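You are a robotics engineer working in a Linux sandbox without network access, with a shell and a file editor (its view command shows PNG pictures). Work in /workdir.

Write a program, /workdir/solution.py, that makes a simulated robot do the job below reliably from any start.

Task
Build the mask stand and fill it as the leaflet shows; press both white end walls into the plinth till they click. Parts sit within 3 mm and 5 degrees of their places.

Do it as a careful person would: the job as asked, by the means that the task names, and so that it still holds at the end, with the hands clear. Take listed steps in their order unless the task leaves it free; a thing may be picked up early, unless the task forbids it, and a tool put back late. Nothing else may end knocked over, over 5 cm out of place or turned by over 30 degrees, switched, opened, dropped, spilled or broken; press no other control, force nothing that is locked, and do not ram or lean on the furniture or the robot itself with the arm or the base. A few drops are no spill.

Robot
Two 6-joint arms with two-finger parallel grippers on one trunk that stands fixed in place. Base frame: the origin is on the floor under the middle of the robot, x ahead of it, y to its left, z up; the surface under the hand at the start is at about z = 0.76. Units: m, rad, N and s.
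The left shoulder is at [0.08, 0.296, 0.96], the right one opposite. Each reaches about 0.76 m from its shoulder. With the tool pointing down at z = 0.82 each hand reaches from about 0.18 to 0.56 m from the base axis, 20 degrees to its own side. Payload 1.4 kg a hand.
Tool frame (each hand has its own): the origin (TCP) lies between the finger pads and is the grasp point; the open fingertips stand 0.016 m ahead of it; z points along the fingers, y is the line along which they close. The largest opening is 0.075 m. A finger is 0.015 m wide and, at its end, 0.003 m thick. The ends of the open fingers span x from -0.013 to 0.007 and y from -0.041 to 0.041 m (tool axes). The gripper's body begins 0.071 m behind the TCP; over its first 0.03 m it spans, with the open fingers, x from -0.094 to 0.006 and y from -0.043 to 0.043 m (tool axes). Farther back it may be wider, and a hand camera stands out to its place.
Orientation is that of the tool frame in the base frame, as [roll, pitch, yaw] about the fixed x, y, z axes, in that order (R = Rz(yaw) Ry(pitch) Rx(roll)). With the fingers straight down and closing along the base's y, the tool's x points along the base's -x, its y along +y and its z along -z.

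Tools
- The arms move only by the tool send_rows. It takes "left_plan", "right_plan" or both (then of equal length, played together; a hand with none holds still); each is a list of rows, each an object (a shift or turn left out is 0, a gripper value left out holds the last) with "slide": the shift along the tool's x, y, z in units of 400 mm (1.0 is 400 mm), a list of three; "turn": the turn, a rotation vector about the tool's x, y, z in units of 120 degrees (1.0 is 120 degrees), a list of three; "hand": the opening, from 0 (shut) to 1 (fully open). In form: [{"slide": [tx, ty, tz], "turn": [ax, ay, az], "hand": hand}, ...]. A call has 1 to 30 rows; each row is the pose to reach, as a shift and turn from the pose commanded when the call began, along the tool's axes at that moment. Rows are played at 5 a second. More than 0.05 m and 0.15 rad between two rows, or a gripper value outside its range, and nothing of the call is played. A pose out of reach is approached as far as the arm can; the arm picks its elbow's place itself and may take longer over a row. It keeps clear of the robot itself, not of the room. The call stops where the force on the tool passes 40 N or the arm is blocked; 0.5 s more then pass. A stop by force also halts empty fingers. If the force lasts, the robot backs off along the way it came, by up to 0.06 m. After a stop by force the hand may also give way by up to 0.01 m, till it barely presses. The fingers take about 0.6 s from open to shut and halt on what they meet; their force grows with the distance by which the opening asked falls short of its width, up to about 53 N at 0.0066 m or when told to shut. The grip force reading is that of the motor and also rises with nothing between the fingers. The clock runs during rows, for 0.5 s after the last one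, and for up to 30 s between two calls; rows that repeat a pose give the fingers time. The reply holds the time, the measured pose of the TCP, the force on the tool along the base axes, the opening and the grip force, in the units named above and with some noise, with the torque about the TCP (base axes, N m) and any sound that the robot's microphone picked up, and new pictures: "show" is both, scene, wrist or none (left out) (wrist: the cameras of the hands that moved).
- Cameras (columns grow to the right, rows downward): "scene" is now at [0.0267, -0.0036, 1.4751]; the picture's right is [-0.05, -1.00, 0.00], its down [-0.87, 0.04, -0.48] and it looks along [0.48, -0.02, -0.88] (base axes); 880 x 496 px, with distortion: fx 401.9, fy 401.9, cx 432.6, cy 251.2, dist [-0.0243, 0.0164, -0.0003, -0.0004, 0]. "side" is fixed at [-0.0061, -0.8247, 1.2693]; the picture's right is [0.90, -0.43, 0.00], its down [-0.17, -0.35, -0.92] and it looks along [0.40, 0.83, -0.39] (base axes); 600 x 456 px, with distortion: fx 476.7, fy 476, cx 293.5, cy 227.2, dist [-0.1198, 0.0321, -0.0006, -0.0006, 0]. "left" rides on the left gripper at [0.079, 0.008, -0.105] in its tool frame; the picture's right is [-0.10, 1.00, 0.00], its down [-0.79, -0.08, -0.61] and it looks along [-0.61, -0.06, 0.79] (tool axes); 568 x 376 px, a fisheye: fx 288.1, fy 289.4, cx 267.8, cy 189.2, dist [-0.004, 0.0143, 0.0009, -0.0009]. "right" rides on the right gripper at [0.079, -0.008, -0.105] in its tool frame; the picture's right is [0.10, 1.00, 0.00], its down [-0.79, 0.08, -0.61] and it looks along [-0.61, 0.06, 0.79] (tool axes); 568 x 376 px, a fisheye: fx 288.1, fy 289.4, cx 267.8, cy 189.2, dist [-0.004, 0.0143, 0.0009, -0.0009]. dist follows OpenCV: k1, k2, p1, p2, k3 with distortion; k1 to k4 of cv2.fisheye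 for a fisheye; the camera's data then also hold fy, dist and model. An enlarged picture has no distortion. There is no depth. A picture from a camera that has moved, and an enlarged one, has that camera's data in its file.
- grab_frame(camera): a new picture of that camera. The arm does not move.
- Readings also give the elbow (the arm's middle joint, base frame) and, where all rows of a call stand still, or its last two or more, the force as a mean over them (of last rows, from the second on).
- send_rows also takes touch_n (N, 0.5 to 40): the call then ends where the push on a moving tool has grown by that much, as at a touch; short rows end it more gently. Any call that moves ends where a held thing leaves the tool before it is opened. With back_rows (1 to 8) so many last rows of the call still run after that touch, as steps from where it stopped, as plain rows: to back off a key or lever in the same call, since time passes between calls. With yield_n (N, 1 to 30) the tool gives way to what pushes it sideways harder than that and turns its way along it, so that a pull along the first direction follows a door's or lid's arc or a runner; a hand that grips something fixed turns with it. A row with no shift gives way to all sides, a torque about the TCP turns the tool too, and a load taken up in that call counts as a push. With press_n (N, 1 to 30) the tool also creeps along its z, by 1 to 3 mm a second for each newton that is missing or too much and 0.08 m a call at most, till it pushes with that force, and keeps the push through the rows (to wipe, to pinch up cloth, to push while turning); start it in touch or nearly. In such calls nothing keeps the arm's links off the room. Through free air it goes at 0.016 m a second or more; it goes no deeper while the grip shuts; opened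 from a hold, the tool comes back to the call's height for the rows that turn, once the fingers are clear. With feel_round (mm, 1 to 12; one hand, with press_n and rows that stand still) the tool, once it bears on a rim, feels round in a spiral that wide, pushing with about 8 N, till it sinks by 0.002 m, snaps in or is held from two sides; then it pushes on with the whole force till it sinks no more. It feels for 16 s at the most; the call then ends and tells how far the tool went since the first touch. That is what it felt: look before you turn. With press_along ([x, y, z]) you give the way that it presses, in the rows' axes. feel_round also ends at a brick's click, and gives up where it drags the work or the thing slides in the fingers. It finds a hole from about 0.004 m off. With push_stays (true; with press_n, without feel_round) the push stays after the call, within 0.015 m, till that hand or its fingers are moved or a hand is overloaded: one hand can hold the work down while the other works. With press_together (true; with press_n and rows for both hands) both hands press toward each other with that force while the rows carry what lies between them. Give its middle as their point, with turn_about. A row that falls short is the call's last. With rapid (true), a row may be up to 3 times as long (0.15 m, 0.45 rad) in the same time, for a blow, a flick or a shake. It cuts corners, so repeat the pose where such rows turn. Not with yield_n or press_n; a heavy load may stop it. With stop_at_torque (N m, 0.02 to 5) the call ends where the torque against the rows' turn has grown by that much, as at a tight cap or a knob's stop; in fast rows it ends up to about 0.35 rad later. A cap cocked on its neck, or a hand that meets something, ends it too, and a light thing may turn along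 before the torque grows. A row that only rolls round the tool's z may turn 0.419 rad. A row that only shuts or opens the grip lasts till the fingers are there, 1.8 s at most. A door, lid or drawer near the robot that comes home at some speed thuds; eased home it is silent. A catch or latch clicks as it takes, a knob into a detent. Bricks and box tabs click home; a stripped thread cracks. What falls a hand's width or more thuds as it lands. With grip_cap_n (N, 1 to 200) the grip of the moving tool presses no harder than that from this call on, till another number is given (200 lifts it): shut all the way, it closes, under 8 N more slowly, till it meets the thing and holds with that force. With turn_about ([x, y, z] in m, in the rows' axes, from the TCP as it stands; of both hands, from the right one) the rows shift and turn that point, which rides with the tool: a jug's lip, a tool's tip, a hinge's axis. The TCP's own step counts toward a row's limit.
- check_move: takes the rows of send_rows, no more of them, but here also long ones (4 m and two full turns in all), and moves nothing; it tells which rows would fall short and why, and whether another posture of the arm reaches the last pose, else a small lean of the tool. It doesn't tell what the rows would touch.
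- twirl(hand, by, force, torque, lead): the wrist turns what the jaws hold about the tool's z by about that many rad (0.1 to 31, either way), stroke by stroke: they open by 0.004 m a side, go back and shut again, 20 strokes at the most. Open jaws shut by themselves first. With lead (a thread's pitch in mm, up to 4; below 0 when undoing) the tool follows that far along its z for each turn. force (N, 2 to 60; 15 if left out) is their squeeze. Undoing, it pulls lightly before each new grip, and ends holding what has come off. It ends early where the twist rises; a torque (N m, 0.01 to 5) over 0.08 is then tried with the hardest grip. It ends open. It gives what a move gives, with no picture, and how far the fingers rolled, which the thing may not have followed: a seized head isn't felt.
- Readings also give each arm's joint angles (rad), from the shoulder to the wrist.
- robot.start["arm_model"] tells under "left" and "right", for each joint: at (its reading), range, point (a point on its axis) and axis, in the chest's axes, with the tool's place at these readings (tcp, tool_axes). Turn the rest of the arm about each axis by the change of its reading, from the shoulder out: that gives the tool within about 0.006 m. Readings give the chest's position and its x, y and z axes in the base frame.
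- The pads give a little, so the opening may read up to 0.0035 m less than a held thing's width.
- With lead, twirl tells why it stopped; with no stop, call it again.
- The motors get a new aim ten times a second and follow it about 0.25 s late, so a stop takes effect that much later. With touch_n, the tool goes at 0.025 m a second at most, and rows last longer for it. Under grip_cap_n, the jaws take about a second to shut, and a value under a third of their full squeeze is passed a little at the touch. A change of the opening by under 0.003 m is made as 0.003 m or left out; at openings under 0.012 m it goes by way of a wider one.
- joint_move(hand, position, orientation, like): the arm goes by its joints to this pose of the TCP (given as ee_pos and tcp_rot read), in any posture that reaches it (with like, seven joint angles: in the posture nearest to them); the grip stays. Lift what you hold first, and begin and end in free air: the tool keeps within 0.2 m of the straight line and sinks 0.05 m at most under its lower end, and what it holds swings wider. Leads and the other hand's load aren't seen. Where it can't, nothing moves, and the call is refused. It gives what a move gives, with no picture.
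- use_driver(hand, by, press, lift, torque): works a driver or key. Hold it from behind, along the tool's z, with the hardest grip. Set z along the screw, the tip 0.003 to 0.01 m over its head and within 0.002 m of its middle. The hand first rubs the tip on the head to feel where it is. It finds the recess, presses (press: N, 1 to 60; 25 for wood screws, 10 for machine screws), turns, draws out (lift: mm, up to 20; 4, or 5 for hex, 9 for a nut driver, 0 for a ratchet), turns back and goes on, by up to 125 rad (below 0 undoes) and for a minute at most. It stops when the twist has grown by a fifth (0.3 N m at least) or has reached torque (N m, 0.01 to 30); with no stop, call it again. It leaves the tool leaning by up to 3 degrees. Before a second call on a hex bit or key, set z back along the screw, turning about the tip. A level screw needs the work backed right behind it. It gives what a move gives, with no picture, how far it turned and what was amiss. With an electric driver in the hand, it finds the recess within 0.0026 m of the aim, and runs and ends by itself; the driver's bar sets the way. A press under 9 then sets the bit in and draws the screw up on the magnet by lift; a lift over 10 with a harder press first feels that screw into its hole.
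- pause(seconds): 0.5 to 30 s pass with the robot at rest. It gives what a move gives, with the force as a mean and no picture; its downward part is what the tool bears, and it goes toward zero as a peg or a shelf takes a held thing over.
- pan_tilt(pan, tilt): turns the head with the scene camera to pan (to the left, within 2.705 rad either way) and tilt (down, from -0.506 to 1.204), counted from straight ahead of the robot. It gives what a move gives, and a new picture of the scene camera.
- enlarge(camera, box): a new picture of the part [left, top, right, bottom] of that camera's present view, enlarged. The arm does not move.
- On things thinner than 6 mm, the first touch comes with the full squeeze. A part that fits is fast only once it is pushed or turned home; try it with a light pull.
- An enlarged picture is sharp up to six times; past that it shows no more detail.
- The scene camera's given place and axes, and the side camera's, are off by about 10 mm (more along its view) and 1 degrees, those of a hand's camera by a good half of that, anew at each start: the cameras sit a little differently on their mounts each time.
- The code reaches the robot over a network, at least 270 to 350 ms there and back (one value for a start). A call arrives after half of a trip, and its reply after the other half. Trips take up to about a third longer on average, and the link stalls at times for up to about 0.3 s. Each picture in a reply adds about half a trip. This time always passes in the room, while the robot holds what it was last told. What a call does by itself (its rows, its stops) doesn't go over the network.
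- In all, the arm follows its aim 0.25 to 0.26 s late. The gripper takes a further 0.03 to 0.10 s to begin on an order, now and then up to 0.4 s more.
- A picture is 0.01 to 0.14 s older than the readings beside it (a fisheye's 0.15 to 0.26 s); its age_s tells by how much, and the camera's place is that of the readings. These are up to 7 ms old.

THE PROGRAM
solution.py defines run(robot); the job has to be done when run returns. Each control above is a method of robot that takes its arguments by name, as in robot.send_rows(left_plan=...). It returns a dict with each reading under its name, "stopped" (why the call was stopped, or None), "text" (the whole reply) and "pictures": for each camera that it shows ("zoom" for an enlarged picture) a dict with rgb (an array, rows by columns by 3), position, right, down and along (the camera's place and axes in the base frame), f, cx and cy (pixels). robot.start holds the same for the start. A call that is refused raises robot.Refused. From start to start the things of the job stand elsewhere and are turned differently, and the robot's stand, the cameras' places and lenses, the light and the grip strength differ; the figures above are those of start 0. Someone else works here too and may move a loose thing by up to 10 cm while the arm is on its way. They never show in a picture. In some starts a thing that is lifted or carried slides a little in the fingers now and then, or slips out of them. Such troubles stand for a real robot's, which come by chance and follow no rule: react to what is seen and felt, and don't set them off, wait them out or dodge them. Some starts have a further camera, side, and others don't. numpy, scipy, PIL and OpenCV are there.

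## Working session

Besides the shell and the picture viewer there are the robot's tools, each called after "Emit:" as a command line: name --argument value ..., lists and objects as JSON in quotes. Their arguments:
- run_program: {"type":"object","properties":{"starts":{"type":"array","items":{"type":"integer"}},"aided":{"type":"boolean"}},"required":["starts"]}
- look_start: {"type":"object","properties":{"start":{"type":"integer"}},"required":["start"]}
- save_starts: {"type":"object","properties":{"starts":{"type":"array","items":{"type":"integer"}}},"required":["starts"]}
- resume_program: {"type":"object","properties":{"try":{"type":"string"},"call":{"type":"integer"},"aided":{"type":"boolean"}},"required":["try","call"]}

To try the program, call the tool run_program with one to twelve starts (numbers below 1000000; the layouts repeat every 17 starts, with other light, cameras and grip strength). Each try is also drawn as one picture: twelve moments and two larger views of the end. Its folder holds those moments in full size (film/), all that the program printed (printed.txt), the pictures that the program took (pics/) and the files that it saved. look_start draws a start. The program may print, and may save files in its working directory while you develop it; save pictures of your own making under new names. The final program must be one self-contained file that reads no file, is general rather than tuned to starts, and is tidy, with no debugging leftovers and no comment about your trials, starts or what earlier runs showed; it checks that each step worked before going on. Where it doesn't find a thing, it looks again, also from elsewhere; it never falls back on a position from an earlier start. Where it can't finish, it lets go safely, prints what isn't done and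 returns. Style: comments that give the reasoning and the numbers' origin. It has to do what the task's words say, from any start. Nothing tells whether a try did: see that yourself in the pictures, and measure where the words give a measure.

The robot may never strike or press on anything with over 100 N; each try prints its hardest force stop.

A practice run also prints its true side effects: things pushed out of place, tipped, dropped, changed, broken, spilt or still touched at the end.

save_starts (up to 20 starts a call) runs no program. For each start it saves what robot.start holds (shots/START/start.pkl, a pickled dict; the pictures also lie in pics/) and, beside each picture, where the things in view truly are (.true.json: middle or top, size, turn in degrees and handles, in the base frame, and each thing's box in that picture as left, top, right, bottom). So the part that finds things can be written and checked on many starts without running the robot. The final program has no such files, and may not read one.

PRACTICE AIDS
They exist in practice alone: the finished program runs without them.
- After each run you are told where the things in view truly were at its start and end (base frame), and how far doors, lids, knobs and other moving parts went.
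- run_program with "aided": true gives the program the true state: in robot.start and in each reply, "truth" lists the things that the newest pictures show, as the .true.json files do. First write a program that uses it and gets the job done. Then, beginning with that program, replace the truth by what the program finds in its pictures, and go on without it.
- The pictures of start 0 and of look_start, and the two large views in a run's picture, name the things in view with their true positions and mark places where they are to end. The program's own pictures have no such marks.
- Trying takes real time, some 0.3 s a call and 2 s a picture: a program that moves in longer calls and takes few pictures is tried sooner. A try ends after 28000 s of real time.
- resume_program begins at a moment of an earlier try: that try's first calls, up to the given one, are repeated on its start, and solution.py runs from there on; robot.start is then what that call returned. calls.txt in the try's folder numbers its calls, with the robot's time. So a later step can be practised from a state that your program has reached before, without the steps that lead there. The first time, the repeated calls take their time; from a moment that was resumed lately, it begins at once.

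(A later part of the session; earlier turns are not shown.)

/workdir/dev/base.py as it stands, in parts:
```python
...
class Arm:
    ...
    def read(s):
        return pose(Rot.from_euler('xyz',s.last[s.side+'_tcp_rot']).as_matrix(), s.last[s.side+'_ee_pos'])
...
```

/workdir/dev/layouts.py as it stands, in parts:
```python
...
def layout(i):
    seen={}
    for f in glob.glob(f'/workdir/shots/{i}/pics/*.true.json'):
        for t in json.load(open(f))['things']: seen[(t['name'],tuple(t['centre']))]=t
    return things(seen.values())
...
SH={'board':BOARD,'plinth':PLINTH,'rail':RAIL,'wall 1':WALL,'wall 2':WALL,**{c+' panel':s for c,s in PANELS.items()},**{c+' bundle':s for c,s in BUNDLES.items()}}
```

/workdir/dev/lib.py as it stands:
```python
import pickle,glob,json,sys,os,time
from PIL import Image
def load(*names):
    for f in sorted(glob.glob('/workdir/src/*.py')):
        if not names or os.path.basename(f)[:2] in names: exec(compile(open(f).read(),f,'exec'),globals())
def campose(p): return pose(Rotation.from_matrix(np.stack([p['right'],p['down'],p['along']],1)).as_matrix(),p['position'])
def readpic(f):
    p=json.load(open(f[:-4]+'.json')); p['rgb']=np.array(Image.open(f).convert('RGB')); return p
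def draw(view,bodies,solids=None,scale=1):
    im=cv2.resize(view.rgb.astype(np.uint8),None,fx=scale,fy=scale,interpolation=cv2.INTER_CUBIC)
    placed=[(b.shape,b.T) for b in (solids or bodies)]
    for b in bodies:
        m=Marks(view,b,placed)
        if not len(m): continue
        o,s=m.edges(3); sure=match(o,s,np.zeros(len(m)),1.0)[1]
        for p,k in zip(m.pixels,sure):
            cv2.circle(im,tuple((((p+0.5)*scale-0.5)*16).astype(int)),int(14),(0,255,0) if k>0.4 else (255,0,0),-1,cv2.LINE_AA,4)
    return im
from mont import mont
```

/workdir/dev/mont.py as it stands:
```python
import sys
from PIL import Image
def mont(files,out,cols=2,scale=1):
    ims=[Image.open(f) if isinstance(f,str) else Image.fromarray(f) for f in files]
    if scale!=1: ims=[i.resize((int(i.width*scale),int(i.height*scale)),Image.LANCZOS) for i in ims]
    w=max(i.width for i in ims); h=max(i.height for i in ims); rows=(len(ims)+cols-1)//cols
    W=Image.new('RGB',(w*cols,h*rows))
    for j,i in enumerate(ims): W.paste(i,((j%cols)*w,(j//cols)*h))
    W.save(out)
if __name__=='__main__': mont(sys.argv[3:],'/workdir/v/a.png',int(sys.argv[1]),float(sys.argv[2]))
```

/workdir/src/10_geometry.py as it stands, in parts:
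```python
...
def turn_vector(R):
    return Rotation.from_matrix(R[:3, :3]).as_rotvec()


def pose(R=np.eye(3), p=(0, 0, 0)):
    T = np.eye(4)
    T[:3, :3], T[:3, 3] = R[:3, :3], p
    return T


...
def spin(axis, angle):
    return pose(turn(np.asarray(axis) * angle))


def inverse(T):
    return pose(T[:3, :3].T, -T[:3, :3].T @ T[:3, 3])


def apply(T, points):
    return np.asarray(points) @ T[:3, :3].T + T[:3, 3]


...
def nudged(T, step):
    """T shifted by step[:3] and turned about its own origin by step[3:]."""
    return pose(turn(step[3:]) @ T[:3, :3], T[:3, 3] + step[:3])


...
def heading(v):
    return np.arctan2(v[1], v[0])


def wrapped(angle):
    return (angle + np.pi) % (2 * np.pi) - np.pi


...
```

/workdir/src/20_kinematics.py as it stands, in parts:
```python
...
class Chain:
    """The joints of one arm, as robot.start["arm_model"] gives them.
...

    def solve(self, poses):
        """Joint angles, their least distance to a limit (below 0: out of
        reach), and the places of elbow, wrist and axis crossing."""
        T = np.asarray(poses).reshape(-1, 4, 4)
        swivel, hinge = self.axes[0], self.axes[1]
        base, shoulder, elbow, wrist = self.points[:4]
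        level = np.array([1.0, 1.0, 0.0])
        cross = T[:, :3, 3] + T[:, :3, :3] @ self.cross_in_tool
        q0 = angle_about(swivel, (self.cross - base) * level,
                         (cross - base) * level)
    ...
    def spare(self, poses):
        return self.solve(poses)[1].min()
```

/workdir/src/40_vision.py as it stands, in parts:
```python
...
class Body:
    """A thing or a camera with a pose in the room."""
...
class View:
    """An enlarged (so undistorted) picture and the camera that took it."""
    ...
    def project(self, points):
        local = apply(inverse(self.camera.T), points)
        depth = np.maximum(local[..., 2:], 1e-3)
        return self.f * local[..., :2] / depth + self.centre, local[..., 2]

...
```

View /workdir/start0/pics/000_scene.png

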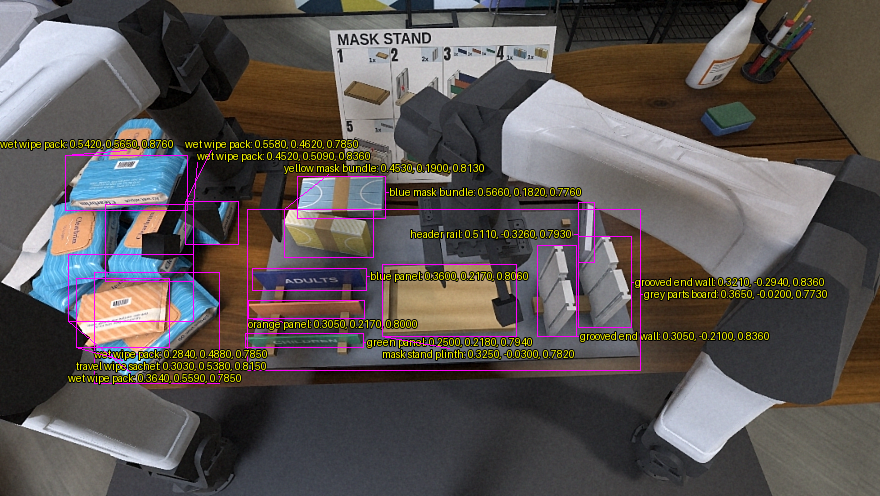

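```bash
cd /workdir; python3 - <<'E'
import sys; sys.path.insert(0,'dev')
import lib; lib.load()
from lib import *
from layouts import *
np.set_printoptions(precision=3,suppress=True,linewidth=200)
for i in range(17):
    L=layout(i)
    print(i,'board',L['board'][:2,3],end=' | ')
    for k in ('rail','blue bundle','yellow bundle'):
        if k not in L: print(k,'none',end=' | '); continue
        T=L[k]; c=apply(T,SH[k].middle)
        print(k[:4],c,'yaw %.0f'%np.degrees(wrapped(2*(heading(T[:3,1])-np.pi/2))/2),'tilt %.0f'%np.degrees(np.arccos(T[2,2])),end=' | ')
    print()
E
cat dev/t6.py dev/t4.py dev/t5.py; ls shots/0/pics; python3 dev/mont.py 3 0.75 shots/{0,3,5,12,13,15,16,8,11}/pics/*scene.png
```

```text
0 board [ 0.365 -0.02 ] | rail [ 0.511 -0.326  0.793] yaw 74 tilt 0 | blue [0.566 0.182 0.776] yaw 0 tilt 90 | yell [0.453 0.19  0.813] yaw -13 tilt 0 | 
1 board [ 0.415 -0.02 ] | rail [ 0.526 -0.02   0.793] yaw -30 tilt 0 | blue [0.546 0.246 0.817] yaw 3 tilt 0 | yell [0.477 0.263 0.813] yaw -16 tilt 0 | 
2 board [0.465 0.03 ] | rail [ 0.509 -0.284  0.793] yaw -89 tilt 0 | blue [0.603 0.323 0.817] yaw -22 tilt 0 | yell [0.617 0.044 0.813] yaw -30 tilt 0 | 
3 board [0.415 0.03 ] | rail [ 0.606 -0.063  0.766] yaw -5 tilt 90 | blue [0.558 0.324 0.817] yaw -8 tilt 0 | yell [0.495 0.056 0.813] yaw -15 tilt 0 | 
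4 board [0.515 0.03 ] | rail [ 0.361 -0.144  0.793] yaw 1 tilt 0 | blue [0.653 0.167 0.817] yaw -22 tilt 0 | yell [0.573 0.265 0.813] yaw 0 tilt 0 | 
5 board [ 0.415 -0.02 ] | rail [ 0.52  -0.23   0.793] yaw 0 tilt 0 | blue [0.62  0.172 0.782] yaw -12 tilt 96 | yell [0.473 0.215 0.813] yaw 0 tilt 0 | 
6 board [ 0.465 -0.02 ] | rail [ 0.553 -0.051  0.793] yaw 4 tilt 0 | blue [0.587 0.215 0.817] yaw 0 tilt 0 | yell [0.527 0.175 0.813] yaw -5 tilt 0 | 
7 board [ 0.365 -0.02 ] | rail [ 0.36  -0.337  0.793] yaw 87 tilt 0 | blue [0.503 0.2   0.817] yaw -40 tilt 0 | yell [ 0.468 -0.076  0.813] yaw -47 tilt 0 | 
8 board [ 0.465 -0.07 ] | rail [ 0.653 -0.268  0.766] yaw -3 tilt 90 | blue [0.609 0.068 0.817] yaw -16 tilt 0 | yell [0.54  0.211 0.813] yaw -1 tilt 0 | 
9 board [ 0.465 -0.12 ] | rail [ 0.541 -0.28   0.793] yaw -4 tilt 0 | blue [0.612 0.089 0.817] yaw -19 tilt 0 | yell [ 0.603 -0.12   0.813] yaw 2 tilt 0 | 
10 board [ 0.465 -0.07 ] | rail [ 0.325 -0.274  0.793] yaw -2 tilt 0 | blue [0.611 0.063 0.817] yaw 3 tilt 0 | yell [0.523 0.165 0.813] yaw 0 tilt 0 | 
11 board [ 0.515 -0.07 ] | rail [ 0.698 -0.184  0.773] yaw 16 tilt 98 | blue [0.637 0.165 0.817] yaw 0 tilt 0 | yell [0.576 0.219 0.813] yaw 7 tilt 0 | 
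12 board [ 0.415 -0.02 ] | rail [ 0.607 -0.221  0.766] yaw -5 tilt 90 | blue [0.499 0.218 0.817] yaw -21 tilt 0 | yell [0.612 0.021 0.784] yaw -1 tilt 79 | 
13 board [0.365 0.03 ] | rail [ 0.413 -0.248  0.793] yaw 2 tilt 0 | blue [0.57  0.271 0.79 ] yaw -3 tilt 70 | yell [0.447 0.244 0.813] yaw -21 tilt 0 | 
14 board [ 0.365 -0.02 ] | rail [ 0.409 -0.333  0.793] yaw 5 tilt 0 | blue [0.489 0.08  0.817] yaw -15 tilt 0 | yell [0.5   0.268 0.813] yaw -7 tilt 0 | 
15 board [0.515 0.08 ] | rail [ 0.535 -0.258  0.793] yaw 76 tilt 0 | blue [0.654 0.405 0.817] yaw 5 tilt 0 | yell [0.708 0.13  0.789] yaw 0 tilt 69 | 
16 board [0.365 0.08 ] | rail [ 0.562 -0.152  0.766] yaw -8 tilt 90 | blue [0.589 0.372 0.782] yaw -24 tilt 94 | yell [0.423 0.315 0.813] yaw 0 tilt 0 | 
import lib; lib.load('10','20','30','35','40','50')
from layouts import *
import itertools
s=pickle.load(open('/workdir/shots/6/start.pkl','rb'))
ch=pose(np.array(s['chest axes']).T,s['chest position'])
C={k:Chain(s['arm_model'][k],ch) for k in ('left','right')}
def grasp(shape,side,tilt,y,depth):
    return at(0,y,shape.high[2]-depth)@spin(X,tilt)@spin(Z,-side*90*DEG)@DOWN
def obst(L,skip):
    return Boxes.join([Boxes.riding(T,[SH[n].low,SH[n].high]) for n,T in L.items() if n!=skip]+[Boxes.riding(L['board'],BLOCKS.boxes),Boxes.riding(at(),corners_of([(0,1500,-1000,1000,700,760)]))])
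goals={'wall 1':at(0,.098,.008)@spin(Z,90*DEG),'wall 2':at(0,-.098,.008)@spin(Z,90*DEG),'blue panel':at(.047,0,.022),'orange panel':at(0,0,.022),'green panel':at(-.047,0,.022),'blue bundle':at(.0235,0,.022),'yellow bundle':at(-.0235,0,.022),'rail':at(0,0,.117)}
entry={'wall 1':.03,'wall 2':.03,'blue panel':.124,'orange panel':.124,'green panel':.124,'blue bundle':.124,'yellow bundle':.07,'rail':.03}
for i in map(int,sys.argv[1:]):
    L=layout(i); print('---',i,L['plinth'][:2,3].round(3))
    for n,g in goals.items():
        sh=SH[n]; G=L['plinth']@g; res=[]
        if L[n][2,2]<0.9: print(n,'lying'); L[n]=G; continue
        O=obst(L,n); op=sh.size[0]
        cand=[(a,sd,fl,t,y,d) for a in C for sd in(1,-1) for fl in(0,1) for t in range(-70,71,10) for y in (range(-60,61,15) if 'wall' not in n else (-24,0,24)) for d in (10,20,30,45) if d<sh.size[2]/MM-17]
        for a in C:
            cc=[c for c in cand if c[0]==a]
            Gs=np.array([grasp(sh,c[1],c[3]*DEG,c[4]*MM,c[5]*MM) for c in cc]); F=np.array([spin(Z,np.pi*c[2]) for c in cc])
            P=[L[n]@Gs,at(z=.025)@L[n]@Gs,at(z=entry[n])@G@F@Gs,G@F@Gs]
            sp=np.array([C[a].solve(p)[1] for p in P]); ok=sp[2:].min(0)>0.06
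            if not ok.any(): continue
            cl0=arm_boxes(C[a],P[0][ok],op+0.02).clearance(O); cl1=arm_boxes(C[a],P[3][ok],op+0.008).clearance(O)
            own=Boxes.riding(Gs[ok],corners_of(hand_boxes(op)[-3:])).clearance(Boxes.riding(at(),[sh.low,sh.high]))
            for c,s0,c0,c1,o in zip([c for c,k in zip(cc,ok) if k],sp[:2,ok].min(0),cl0,cl1,own):
                if c1>0.003 and o>0.004: res.append(((s0<0.06 or c0<0.003)*1e4+c[3]**2+.3*c[4]**2+(c[5]-20)**2,c,round(c0/MM),round(c1/MM)))
        res.sort()
        print(n,[(r[0]>=1e4 and 'NOPICK' or '',)+r[1]+r[2:] for r in res[:1]],sum(r[0]<1e4 for r in res))
        L[n]=G
import lib; lib.load('10','20','30','35','40')
from lib import *
np.set_printoptions(precision=2,suppress=True,linewidth=200)
z=0.7705
B=[Body('board',BOARD,at(0.465,-0.02,z)),Body('blocks',BLOCKS,at(0.465,-0.02,z)),Body('plinth',PLINTH,at(0.425,-0.03,z)),Body('w1',WALL,at(0.405,-0.2105,z)@spin(Z,90*DEG)),Body('w2',WALL,at(0.405,-0.2955,z)@spin(Z,90*DEG)),
 Body('rail',RAIL,at(0.553,-0.051,z)@spin(Z,3.8*DEG))]+[Body(c,PANELS[c],at(x,0.2175,z)) for c,x in(('green',.35),('orange',.405),('blue',.46))]
log=pickle.load(open(glob.glob('/workdir/runs/006*/log.pkl')[0],'rb'))
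s=pickle.load(open('/workdir/shots/6/start.pkl','rb'))
rd=lambda t:pose(Rotation.from_euler('xyz',t['right_tcp_rot']).as_matrix(),t['right_ee_pos'])
mount=inverse(rd(s))@campose(s['pictures']['right']); print(mount)
ims=[];side=None;out=[]
for cam,tag,p,r in log:
    T=campose(p); c=Body('cam',None,T); v=View(p,c)
    if tag=='tip': ims.append(p['rgb']); continue
    if cam=='side' and side is not None:
        c.T=side; im=v.rgb.copy(); im=(255*(im/255)**0.5).astype(np.uint8)
        ax=0 if len(ims)==0 else 1
        for a in range(-120,121,20):
            for zz in range(-260,21,20):
                q=np.zeros(3); q[ax]=a*MM; q[2]=zz*MM
                if ax==1: q[0]=-0.02
                u=v.project(apply(H,q))[0]; cv2.circle(im,tuple(u.astype(int)),2 if a==0 or zz==0 or a%100==0 and zz%100==0 else 1,(255,0,0) if a>=0 else (0,255,255),-1)
        ims.append(im); continue
    if cam=='right': c.T=nudged(T,np.r_[0,0,-0.004,np.array([1,-2,-4.7])*DEG])
    F=Fit([v],B,B,[c],[Prior(c,c.T,8,1.5)],tries=100); F=Fit([v],B,B,[c],[Prior(c,c.T,3,.7)],tries=30)
    if cam=='side': side=c.T; mont([draw(v,B,scale=2)],'/workdir/v/b.png',1); continue
    H=c.T@inverse(mount); g=gap(T@inverse(mount),H); print(tag,g[:3]/MM,g[3:]/DEG,r['right_joint angles'],F.support()[1].round(2)); out.append((T@inverse(mount),H))
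mont(ims,'/workdir/v/a.png',3)
pickle.dump(out,open('/workdir/dev/bias.pkl','wb'))
exec(open('t4.py').read().split('ims=[]')[0])
ims=[];side=None
def hand(o):
    bx=[]
    for s in(-1,1):
        for z0,z1,x0,th in((0,16,-12,6),(-15,0,-20,10),(-30,-15,-30,15),(-45,-30,-45,21),(-62,-45,-75,27)):
            bx.append((x0,7,min(s*o,s*(o+th)),max(s*o,s*(o+th)),z0,z1))
    bx+=[(-94,6,-43,43,-85,-62),(-74,-14,-30,30,-195,-85),(66,100,-22,6,-128,-96)]
    return bx
for cam,tag,p,r in log[:7]:
    T=campose(p); c=Body('cam',None,T); v=View(p,c)
    if cam=='side' and side is not None:
        c.T=side; im=v.rgb.copy(); im=(255*(im/255)**0.5).astype(np.uint8); im=cv2.resize(im,None,fx=2.2,fy=2.2,interpolation=cv2.INTER_CUBIC)
        for b in hand(r['right_gripper_width']*500):
            C=np.array([[b[i],b[2+j],b[4+k]] for i in(0,1) for j in(0,1) for k in(0,1)])*MM
            u=((v.project(apply(H,C))[0]+.5)*2.2-.5).astype(int)
            for i in range(8):
                for d in(1,2,4):
                    if not i&d: cv2.line(im,tuple(u[i]),tuple(u[i|d]),(255,255,0),1)
        ims.append(im[150:950,370:1100]); continue
    if cam=='right': c.T=nudged(T,np.r_[0,0,-0.004,np.array([1,-2,-4.7])*DEG])
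    F=Fit([v],B,B,[c],[Prior(c,c.T,8,1.5)],tries=100); F=Fit([v],B,B,[c],[Prior(c,c.T,3,.7)],tries=30)
    if cam=='side': side=c.T; continue
    H=c.T@inverse(mount)
mont(ims[:2],'/workdir/v/a.png',2)
000_left.json
000_left.png
000_left.true.json
000_right.json
000_right.png
000_right.true.json
000_scene.json
000_scene.png
000_scene.true.json
000_side.json
000_side.png
000_side.true.json
```

View /workdir/v/a.png

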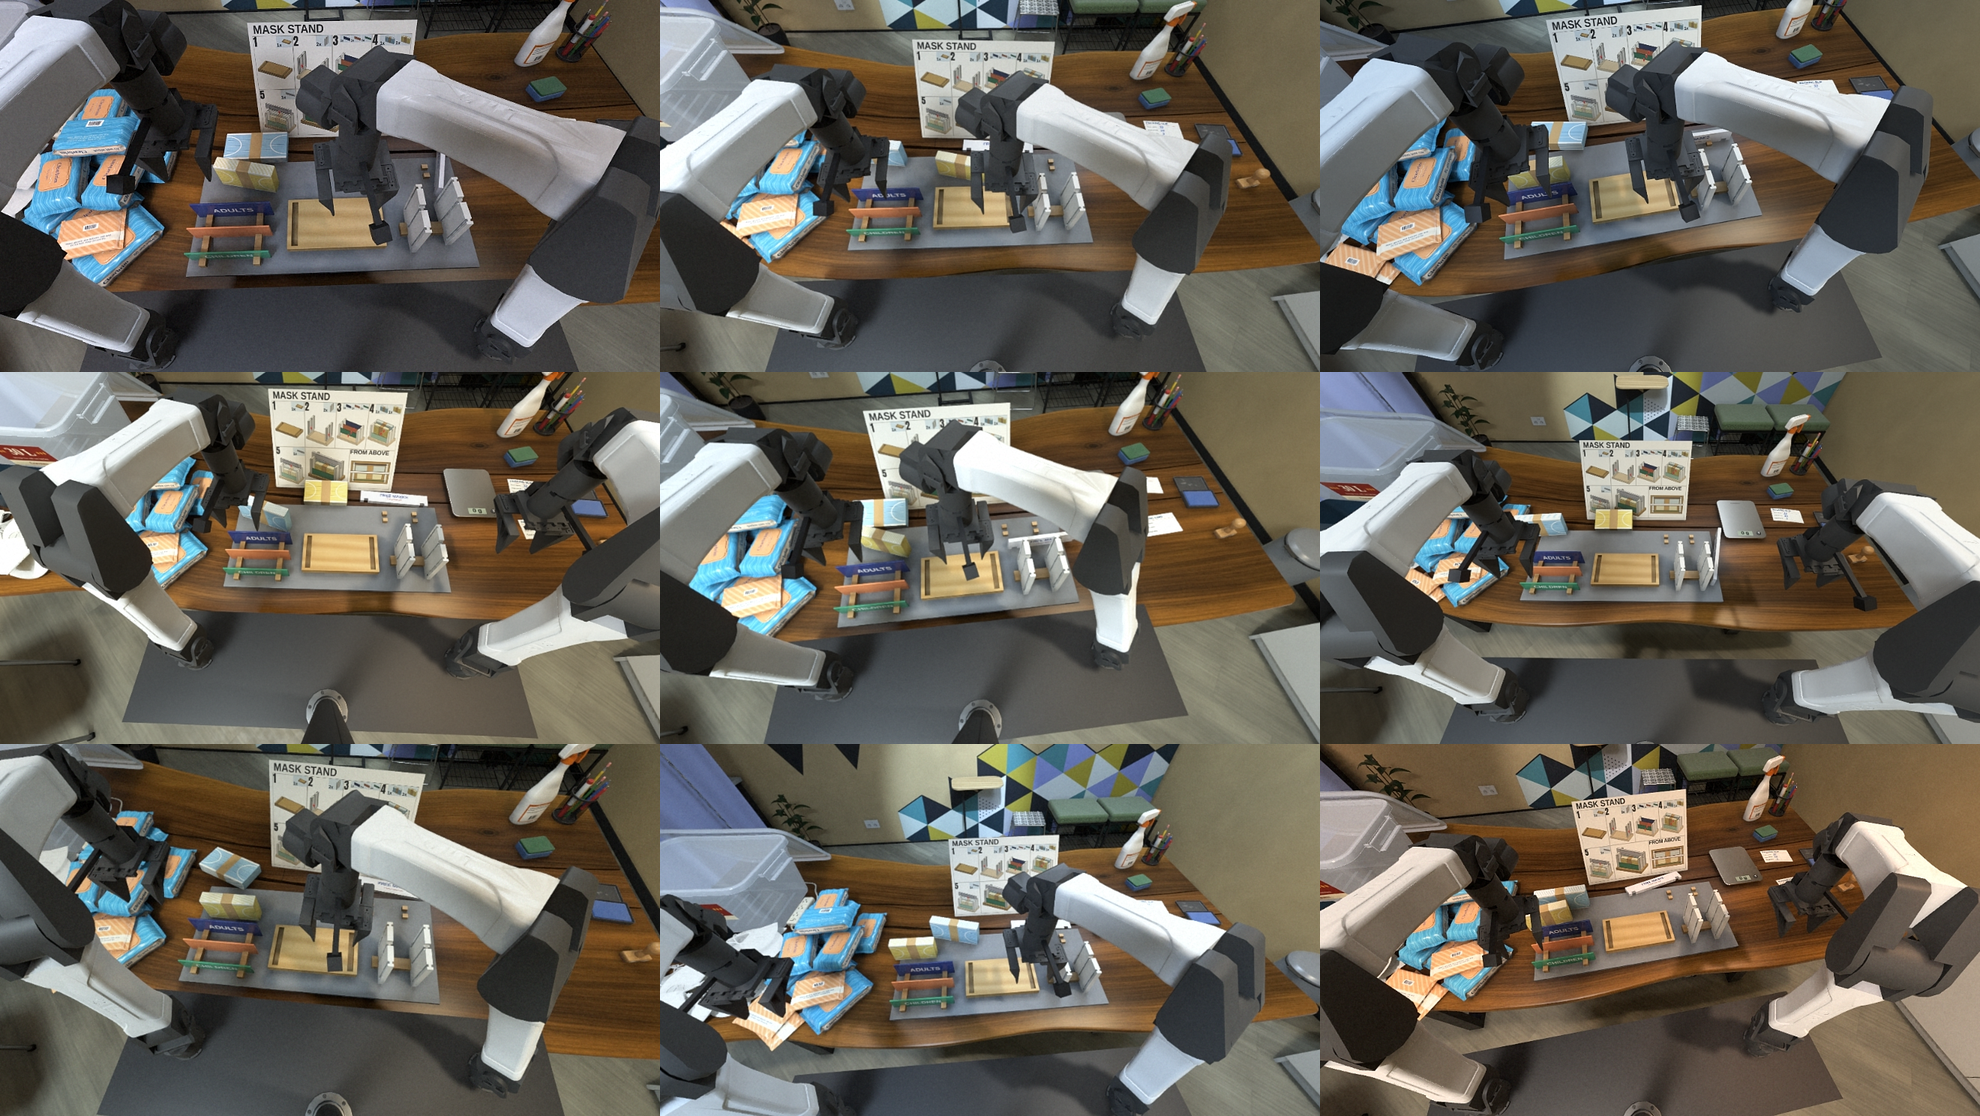

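```bash
cd /workdir; ls runs/006_start6/pics | head -50 | tr '\n' ' '; python3 - <<'E'
import pickle,numpy as np
np.set_printoptions(precision=3,suppress=True,linewidth=200)
s=pickle.load(open('shots/6/start.pkl','rb'))
print(list(s.keys()))
for k,v in s['arm_model']['right'].items(): print(k,np.array(v).tolist())
log=pickle.load(open('runs/006_start6/log.pkl','rb'))
import sys; sys.path.insert(0,'dev'); from mont import mont
mont([log[1][2]['rgb']]+[p['rgb'] for c,t,p,r in log if t=='tip']+[log[5][2]['rgb'],log[10][2]['rgb']],'v/a.png',3,0.8)
print(log[3][3]['text'])
E
python3 -c "import mujoco" ; cat runs/006_start6/calls.txt | head -20
```

```text
000_left.json 000_left.png 000_right.json 000_right.png 000_scene.json 000_scene.png 000_side.json 000_side.png 001_zoom.json 001_zoom.png 007_zoom.json 007_zoom.png 008_zoom.json 008_zoom.png 014_zoom.json 014_zoom.png 015_zoom.json 015_zoom.png 020_zoom.json 020_zoom.png 021_zoom.json 021_zoom.png 022_zoom.json 022_zoom.png 026_zoom.json 026_zoom.png 027_zoom.json 027_zoom.png 032_zoom.json 032_zoom.png 036_zoom.json 036_zoom.png 040_zoom.json 040_zoom.png 043_zoom.json 043_zoom.png 048_zoom.json 048_zoom.png 051_zoom.json 051_zoom.png 055_zoom.json 055_zoom.png 059_zoom.json 059_zoom.png 062_zoom.json 062_zoom.png 066_zoom.json 066_zoom.png 069_zoom.json 069_zoom.png ['stopped', 'text', 'time', 'left_ee_pos', 'left_tcp_rot', 'left_contact_force', 'left_ft_torque', 'left_gripper_width', 'left_grip_force', 'left_joint angles', 'left_elbow', 'right_ee_pos', 'right_tcp_rot', 'right_contact_force', 'right_ft_torque', 'right_gripper_width', 'right_grip_force', 'right_joint angles', 'right_elbow', 'chest position', 'chest axes', 'head pan, tilt', 'pictures', 'arm_model']
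at [-0.41888, 0.1021, 0.0, 1.67377, 1.37096, 1.57603, -0.41539]
range [[-2.58309, 3.01942], [-1.53589, 2.05949], [0.0, 0.0], [0.03491, 3.05433], [-1.53589, 1.53589], [0.03491, 3.10669], [-2.05949, 2.05949]]
point [[0.06, -0.3, -0.0409], [0.0783, -0.3081, 0.0], [0.0783, -0.3081, 0.0], [0.1029, -0.3191, 0.2626], [0.3332, -0.4216, 0.2715], [0.3689, -0.4375, 0.1973], [0.3326, -0.4215, 0.1622]]
axis [[0.0, 0.0, 1.0], [0.4067, 0.9136, 0.0], [0.0, 0.0, 0.0], [0.4067, 0.9136, 0.0], [0.4067, 0.9136, 0.0], [-0.9136, 0.4067, 0.0052], [-0.0069, -0.0026, -1.0]]
slides [False, False, False, False, False, False, False]
tcp [0.2876, -0.4217, 0.0315]
tool_axes [[-1.0, 0.0035, 0.0069], [0.0035, 1.0, -0.0027], [-0.0069, -0.0026, -1.0]]
time: 16.8
left_ee_pos: [0.3312, 0.2177, 0.9922]
left_tcp_rot: [-3.136, 0.011, 3.14]
left_contact_force: [-0.1, -0.8, -0.5]
left_mean force: [0.13, 0.25, -0.07]
left_ft_torque: [-0.04, 0.0, 0.02]
left_gripper_width: 0.075
left_grip_force: 0.0
left_joint angles: [0.255, 0.194, 0.0, 1.56, 1.375, 1.569, 0.253]
left_elbow: [0.1291, 0.282, 1.2192]
right_ee_pos: [0.342, -0.0523, 0.8856]
right_tcp_rot: [-3.134, 0.005, -2.016]
right_contact_force: [-0.2, -0.4, 0.6]
right_mean force: [0.42, -0.36, 1.23]
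right_ft_torque: [-0.04, 0.01, -0.05]
right_gripper_width: 0.075
right_grip_force: 0.0
right_joint angles: [0.764, 0.593, 0.0, 1.428, 1.114, 1.574, -0.361]
right_elbow: [0.1809, -0.1839, 1.1789]
chest position: [0.0, -0.0001, 0.9601]
chest axes: [[1.0, 0.0, 0.0], [0.0, 1.0, 0.0], [0.0, 0.0, 1.0]]
head pan, tilt: [-0.122, 1.037]
1 0.2 s enlarge
2 2.8 s send_rows
3 4.8 s send_rows
4 6.4 s send_rows
5 8.7 s pause
6 9.1 s enlarge
7 9.7 s enlarge
8 11.5 s send_rows
9 14.4 s send_rows
10 16.8 s pause
11 17.1 s enlarge
12 17.6 s enlarge
13 20.7 s send_rows
14 23.5 s send_rows
15 25.9 s pause
16 26.2 s enlarge
17 26.8 s enlarge
18 27.3 s enlarge
19 30.3 s send_rows
20 32.8 s pause
```

View /workdir/v/a.png

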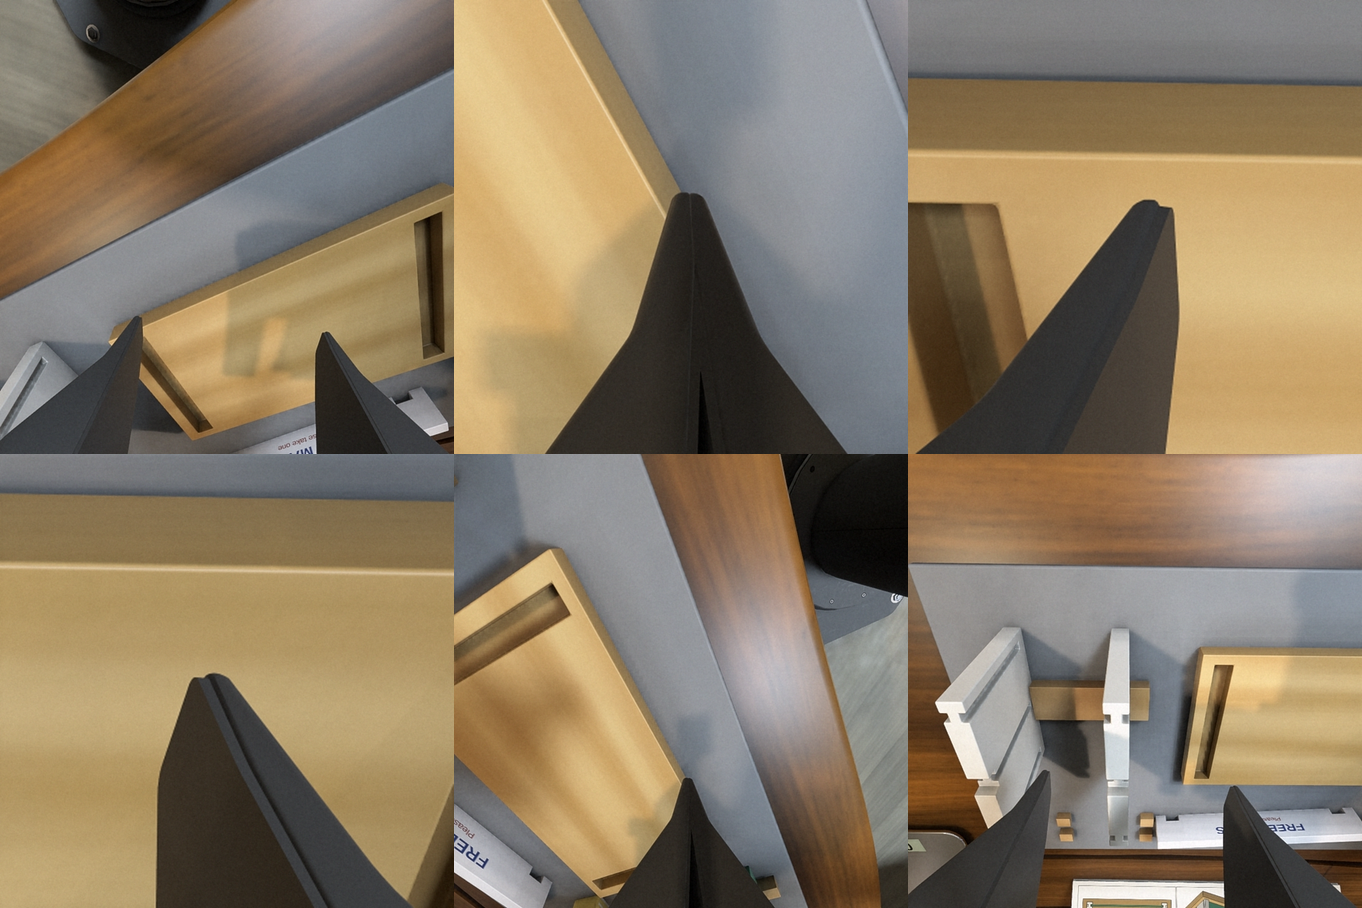

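```bash
cd /workdir; python3 - <<'E'
import pickle,numpy as np,cv2
log=pickle.load(open('runs/006_start6/log.pkl','rb'))
import sys; sys.path.insert(0,'dev'); from mont import mont
ims=[]
for im in [p['rgb'] for c,t,p,r in log if t=='tip']+[log[1][2]['rgb']]:
    im=(255*np.clip(im/140,0,1)**0.8).astype(np.uint8).copy()
    for k in range(0,568,50):
        for j in range(0,568,50): cv2.circle(im,(k,j),2 if k%100==0 and j%100==0 else 1,(255,0,0),-1)
    ims.append(im)
mont(ims,'v/a.png',2,1)
E
```

```text
(no output)
```

View /workdir/v/a.png

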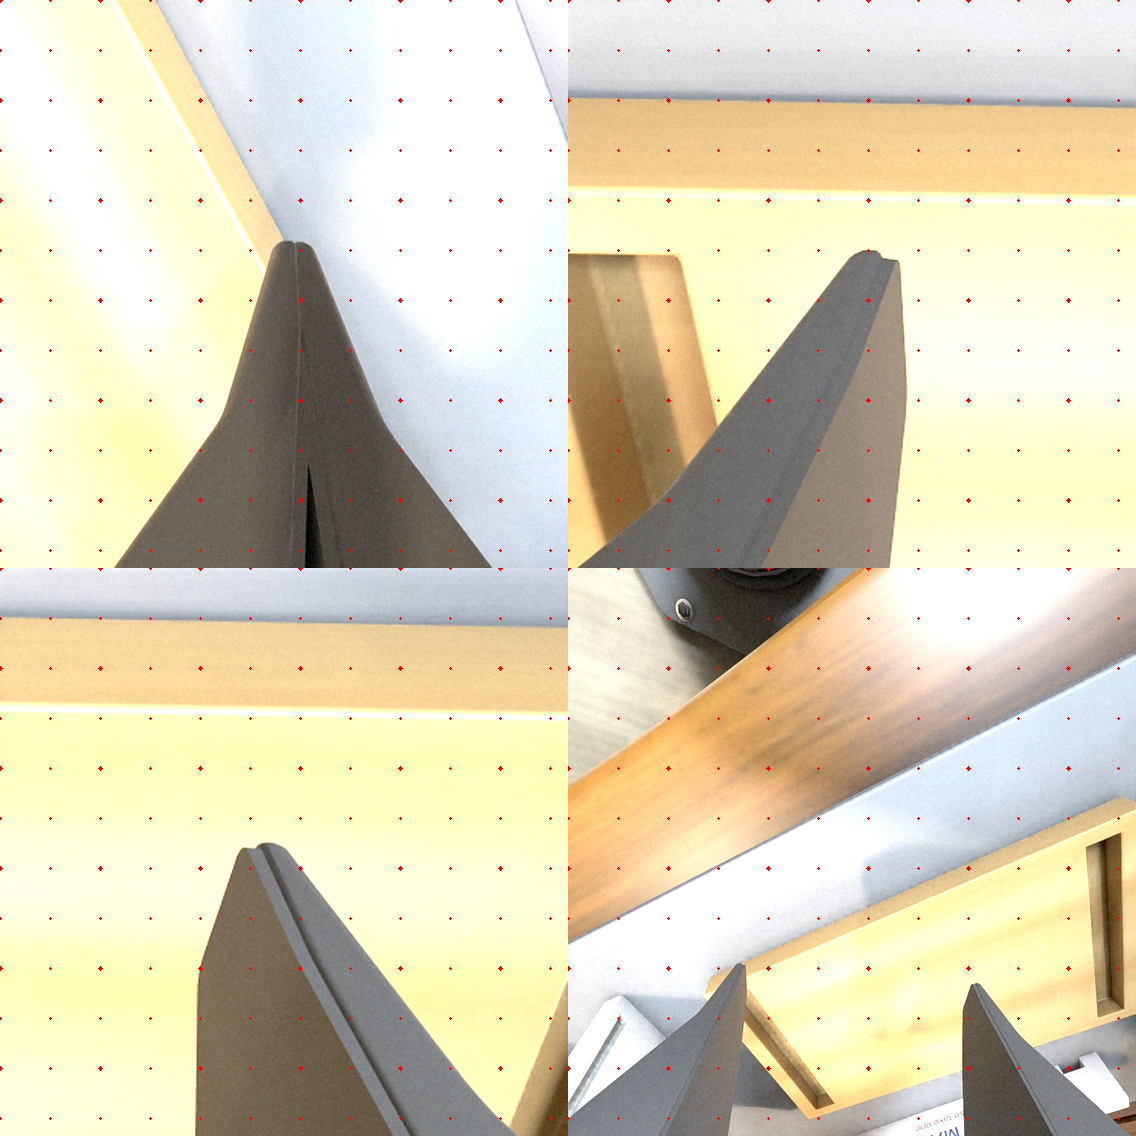

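```bash
cd /workdir/dev; cat > t7.py <<'E'
import lib; lib.load('10','20','30','35','40')
from lib import *
from scipy.optimize import least_squares
np.set_printoptions(precision=2,suppress=True,linewidth=200)
log=pickle.load(open('/workdir/runs/006_start6/log.pkl','rb'))
s=pickle.load(open('/workdir/shots/6/start.pkl','rb'))
rd=lambda t,k:pose(Rotation.from_euler('xyz',t[k+'_tcp_rot']).as_matrix(),t[k+'_ee_pos'])
mount=inverse(rd(s,'right'))@campose(s['pictures']['right'])
c=Body('c',None,mount)
P=[p for _,t,p,r in log if t=='tip']+[log[1][2]]
V=[View(p,c) for p in P]
# obs: point -> (view, side, half opening, u,v)
obs={'A':[(1,-1,37.5,331,261),(2,1,37.5,243,281),(0,1,0,296,244)],
 'B':[(1,-1,37.5,338,398),(2,1,37.5,200,401)],
 'C':[(1,-1,37.5,283,259),(2,1,37.5,285,280),(0,-1,0,274,245),(0,1,0,313,247)],
 'D':[(1,-1,37.5,106,487),(2,1,37.5,466,516),(0,-1,0,224,422),(0,1,0,384,423)]}
def res(x,o):
    m=nudged(mount,np.r_[0,x[0]*MM,0,0,0,0]); c.T=m; out=[]
    for k,(n,oo) in enumerate(o.items()):
        p=x[1+3*k:4+3*k]
        for v,sd,h,u,w in oo: out+=list(V[v].project(np.array([p[0],sd*(h+p[1]),p[2]])*MM)[0]-[u,w])
    return out
r=least_squares(res,np.r_[0,np.tile([0,0,10.],4)],args=(obs,)); print(r.x[0],r.x[1:].reshape(-1,3),np.array(r.fun))
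def hit(v,u,w,axis,val):
    d=c.T[:3,:3]@np.r_[(np.array([u,w])-V[v].centre)/V[v].f,1]; t=(val*MM-c.T[axis,3])/d[axis]; return (c.T[:3,3]+t*d)/MM
for u,w in((322,560),): print('back L',hit(1,u,w,1,-37.5))
print('back R',hit(2,197,560,1,37.5), hit(3,396,520,1,37.5),hit(3,160,520,1,-37.5))
for xx in (r.x[10],r.x[10]+1,r.x[10]+2): print('E',hit(0,120,560,0,xx),hit(0,487,560,0,xx),hit(1,25,560,0,xx),hit(3,10,547,0,xx),hit(3,530,547,0,xx))
E
python3 t7.py
```

```text
-3.8940848777015264 [[  8.76   0.12  12.91]
 [ -1.13  -0.21  12.23]
 [ 10.48   1.97  10.07]
 [  9.69   6.45 -14.07]] [ -3.49  -1.37  -1.49  -0.55  -3.53   2.01   0.24  -3.05  -0.26   3.22   4.08  -3.1    1.67   3.92  -0.76  -0.83   2.18   0.69   2.47   2.03   1.69  14.65  -2.39 -17.46  -3.12  -6.2 ]
back L [ -9.77 -37.5    5.42]
back R [-8.96 37.5   4.58] [-18.05  37.5   -9.58] [-14.95 -37.5  -19.26]
E [  9.69 -13.32 -32.7 ] [  9.69  12.96 -30.05] [  9.69 -46.37 -20.51] [  9.69 -57.84 -51.37] [  9.69  53.86 -42.48]
E [ 10.69 -13.29 -33.74] [ 10.69  12.61 -31.13] [ 10.69 -45.87 -21.72] [ 10.69 -57.17 -52.14] [ 10.69  52.93 -43.38]
E [ 11.69 -13.27 -34.78] [ 11.69  12.26 -32.2 ] [ 11.69 -45.37 -22.94] [ 11.69 -56.5  -52.91] [ 11.69  51.99 -44.28]
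```

```bash
cd /workdir/dev; cat > t8.py <<'E'
exec(open('t7.py').read().split('# obs')[0])
def sil(v,rows,xs):
    g=v.rgb[...,0]*0.7+v.rgb[...,2]*0.3; out=[]
    for y in rows:
        for (x0,x1) in xs:
            d=np.flatnonzero(g[y,x0:x1]<88)
            if len(d)>3: out.append((y,x0+d[0]-.5,x0+d[-1]+.5))
    return np.array(out)
S=[]
a=sil(V[0],range(256,560,8),[(60,540)]); S+=[(0,-1,0,'o',a[:,[1,0]]),(0,1,0,'o',a[:,[2,0]])]
a=sil(V[1],range(270,430,6),[(152,400)]); b=sil(V[1],range(270,560,6),[(200,400)]); S+=[(1,-1,37.5,'o',a[:,[1,0]]),(1,-1,37.5,'i',b[:,[2,0]])]
a=sil(V[2],range(292,550,6),[(100,505)]); S+=[(2,1,37.5,'o',a[:,[2,0]]),(2,1,37.5,'i',a[:,[1,0]])]
S+=[(1,-1,37.5,'o',np.array([[106,487],[25,560],[70,520]])),(1,-1,37.5,'t',np.array([[331,261]])),(2,1,37.5,'t',np.array([[243,281]]))]
S+=[(3,-1,37.5,'o',np.array([[10,547],[60,505]])),(3,1,37.5,'o',np.array([[530,547],[485,508]])),(3,1,37.5,'i',np.array([[396,520],[396,550]]))]
def seg(p,L):
    d=[]
    for a,b in zip(L,L[1:]):
        t=np.clip((p-a)@(b-a)/((b-a)@(b-a)),-.2,1.2); d.append(np.linalg.norm(p-a-t[:,None]*(b-a),axis=1))
    return np.min(d,0)
x0=np.r_[-3.9,0,0,0, 8.8,0,13, -1,0,12.5, -16,0,-10, 10,2.2,10, 10,6.5,-14, 10,18,-45]
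def res(x):
    c.T=nudged(mount,np.r_[0,x[0]*MM,0,x[1:4]*DEG]); I=x[4:13].reshape(3,3); O=x[13:].reshape(3,3); out=[]
    for v,sd,h,k,p in S:
        L=V[v].project(((O if k=='o' else I)+[0,h,0])*[1,sd,1]*MM)[0]
        out+=list(seg(p,L)) if k!='t' else list(p[0]-L[0])
    return np.r_[out,x[1:4]*2,I[:,1]*20,(x[4:]-x0[4:])*.15]
r=least_squares(res,x0,loss='soft_l1'); print(r.x[:4],'\n',r.x[4:].reshape(-1,3),np.sqrt(np.mean(r.fun**2)),abs(r.fun).max())
E
python3 t8.py
```

```text
[-4.61 -0.33  0.12 -0.14] 
 [[ 10.21  -0.71  10.9 ]
 [  0.27  -0.87  10.51]
 [-32.15  -0.03 -20.96]
 [ 11.22   1.78   9.92]
 [ 11.11   6.4  -16.58]
 [ 10.09  18.99 -46.28]] 1.6070974246681569 17.48363713556838
```

```bash
cd /workdir/dev; python3 - <<'E'
import lib; lib.load('10','20','30','35')
from layouts import *
import collections
np.set_printoptions(precision=3,suppress=True,linewidth=200)
D=collections.defaultdict(list)
for i in range(17):
    b=layout(i)['board'][:3,3]*[1,1,0]; seen={}
    for f in glob.glob(f'/workdir/shots/{i}/pics/*.true.json'):
        for t in json.load(open(f))['things']: seen[(t['name'],tuple(t['centre']))]=t
    for t in seen.values(): D[t['name']].append((i,np.array(t['centre'])-b,t))
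for n,l in D.items():
    if any(k in n for k in('panel','wall','bundle','rail','plinth','board')): continue
    c=np.array([x[1] for x in l]); print(n,len(l),c.min(0),c.max(0),l[0][2].get('size'))
    if 'leaflet' in n or 'wipe' in n and 0:
        for i,c,t in l: print('   ',i,c,t['yaw'],t['tilt'],t['size'])
print(D['header rail'][0][2])
E
```

```text
wet wipe pack 55 [-0.081  0.482  0.785] [0.193 0.585 0.876] [0.192, 0.1, 0.05]
travel wipe sachet 21 [-0.132  0.558  0.766] [-0.062  0.717  0.815] [0.144, 0.1, 0.012]
kitchen scale tare button 5 [ 0.139 -0.535  0.779] [ 0.139 -0.535  0.779] None
packing card 2 [ 0.085 -0.69   0.76 ] [ 0.085 -0.69   0.76 ] [0.127, 0.076, 0.0]
kitchen scale 1 [ 0.225 -0.48   0.769] [ 0.225 -0.48   0.769] [0.17, 0.22, 0.018]
mask stand leaflet 1 [0.329 0.013 0.893] [0.329 0.013 0.893] [0.42, 0.193, 0.265]
    13 [0.329 0.013 0.893] -91.0 0 [0.42, 0.193, 0.265]
{'name': 'header rail', 'centre': [0.511, -0.326, 0.793], 'size': [0.236, 0.012, 0.044], 'yaw': -16.0, 'tilt': 0, 'foot_top_z': [0.771, 0.815], 'box': [-2, 153, 50, 250]}
```

```bash
cd /workdir; python3 - <<'E'
s=open('src/20_kinematics.py').read()
s=s.replace('''    def solve(self, poses):
''','''    def forward(self, q):
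        """The tool's pose for each row of joint angles."""
        T = self.tool
        turns = (np.reshape(q, (-1, 6)) - self.rest).T
        for point, axis, angle in zip(self.points[::-1], self.axes[::-1],
                                      turns[::-1]):
            step = np.tile(np.eye(4), (len(angle), 1, 1))
            step[:, :3, :3] = Rotation.from_rotvec(np.outer(angle, axis)).as_matrix()
            step[:, :3, 3] = point - step[:, :3, :3] @ point
            T = step @ T
        return T

    def jacobian(self, q):
        """How the tool is nudged by a turn of each joint."""
        here, *there = self.forward(q + 1e-4 * np.eye(7, 6, -1))
        return np.array([gap(here, T) for T in there]).T / 1e-4

    def solve(self, poses):
''')
open('src/20_kinematics.py','w').write(s)
E
cat > solution.py <<'E'
import sys; sys.path.insert(0,'/workdir/dev')
import lib; lib.load('10','20')
from lib import *
def run(robot):
    s=robot.start; ch=pose(np.array(s['chest axes']).T,s['chest position']); log=[]
    S=('left','right'); C={k:Chain(s['arm_model'][k],ch) for k in S}
    rd=lambda r,k:pose(Rotation.from_euler('xyz',r[k+'_tcp_rot']).as_matrix(),r[k+'_ee_pos'])
    O={}
    def note(r,tag):
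        log.append((tag,dict(O),{k:v for k,v in r.items() if k!='pictures'})); return r
    def jm(k,T):
        O[k]=T; return note(robot.joint_move(hand=k,position=T[:3,3].tolist(),orientation=Rotation.from_matrix(T[:3,:3]).as_euler('xyz').tolist()),'jm')
    def send(P,tag,hand=None,**kw):
        a={}
        for k,path in P.items():
            a[k+'_plan']=[]
            for T in path:
                D=inverse(O[k])@T; row={'slide':(D[:3,3]/.4).tolist(),'turn':(turn_vector(D)/(120*DEG)).tolist()}
                if hand is not None: row['hand']=hand
                a[k+'_plan'].append(row)
            O[k]=path[-1]
        return note(robot.send_rows(**a,**kw),tag)
    H={'left':at(.42,.25,1.0)@spin(Y,-20*DEG)@DOWN,'right':at(.42,-.25,1.0)@spin(Y,-20*DEG)@DOWN}
    for k in S: r=jm(k,H[k]); print(r['text'][:200])
    q0={k:C[k].solve(H[k])[0][0] for k in S}
    for j,st in enumerate((.002,.002,.002,.005,.008,.008)):
        for n in list(range(1,11))+list(range(9,-11,-1))+list(range(-9,1)):
            send({k:C[k].forward(q0[k]+np.eye(6)[j]*st*n) for k in S},f'j{j}')
    rng=np.random.default_rng(0)
    for i in range(24):
        while True:
            T=at(rng.uniform(.3,.62),rng.uniform(.17,.3),rng.uniform(.99,1.04))@spin(Y,-rng.uniform(0,50)*DEG)@spin(X,rng.uniform(-30,10)*DEG)@spin(Z,rng.uniform(-30,30)*DEG)@DOWN
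            M=np.diag([1,-1,1,1.]); P={'left':T,'right':M@T@M}
            if all(C[k].spare(P[k])>.08 for k in S): break
        Q={k:C[k].solve([O[k],P[k]])[0] for k in S}
        send({k:C[k].forward(np.linspace(*Q[k],17)[1:]) for k in S},'far')
        note(robot.pause(seconds=.5),'pause')
    pickle.dump((log,s['arm_model'],ch),open('log.pkl','wb'))
E
```

```text
(no output)
```

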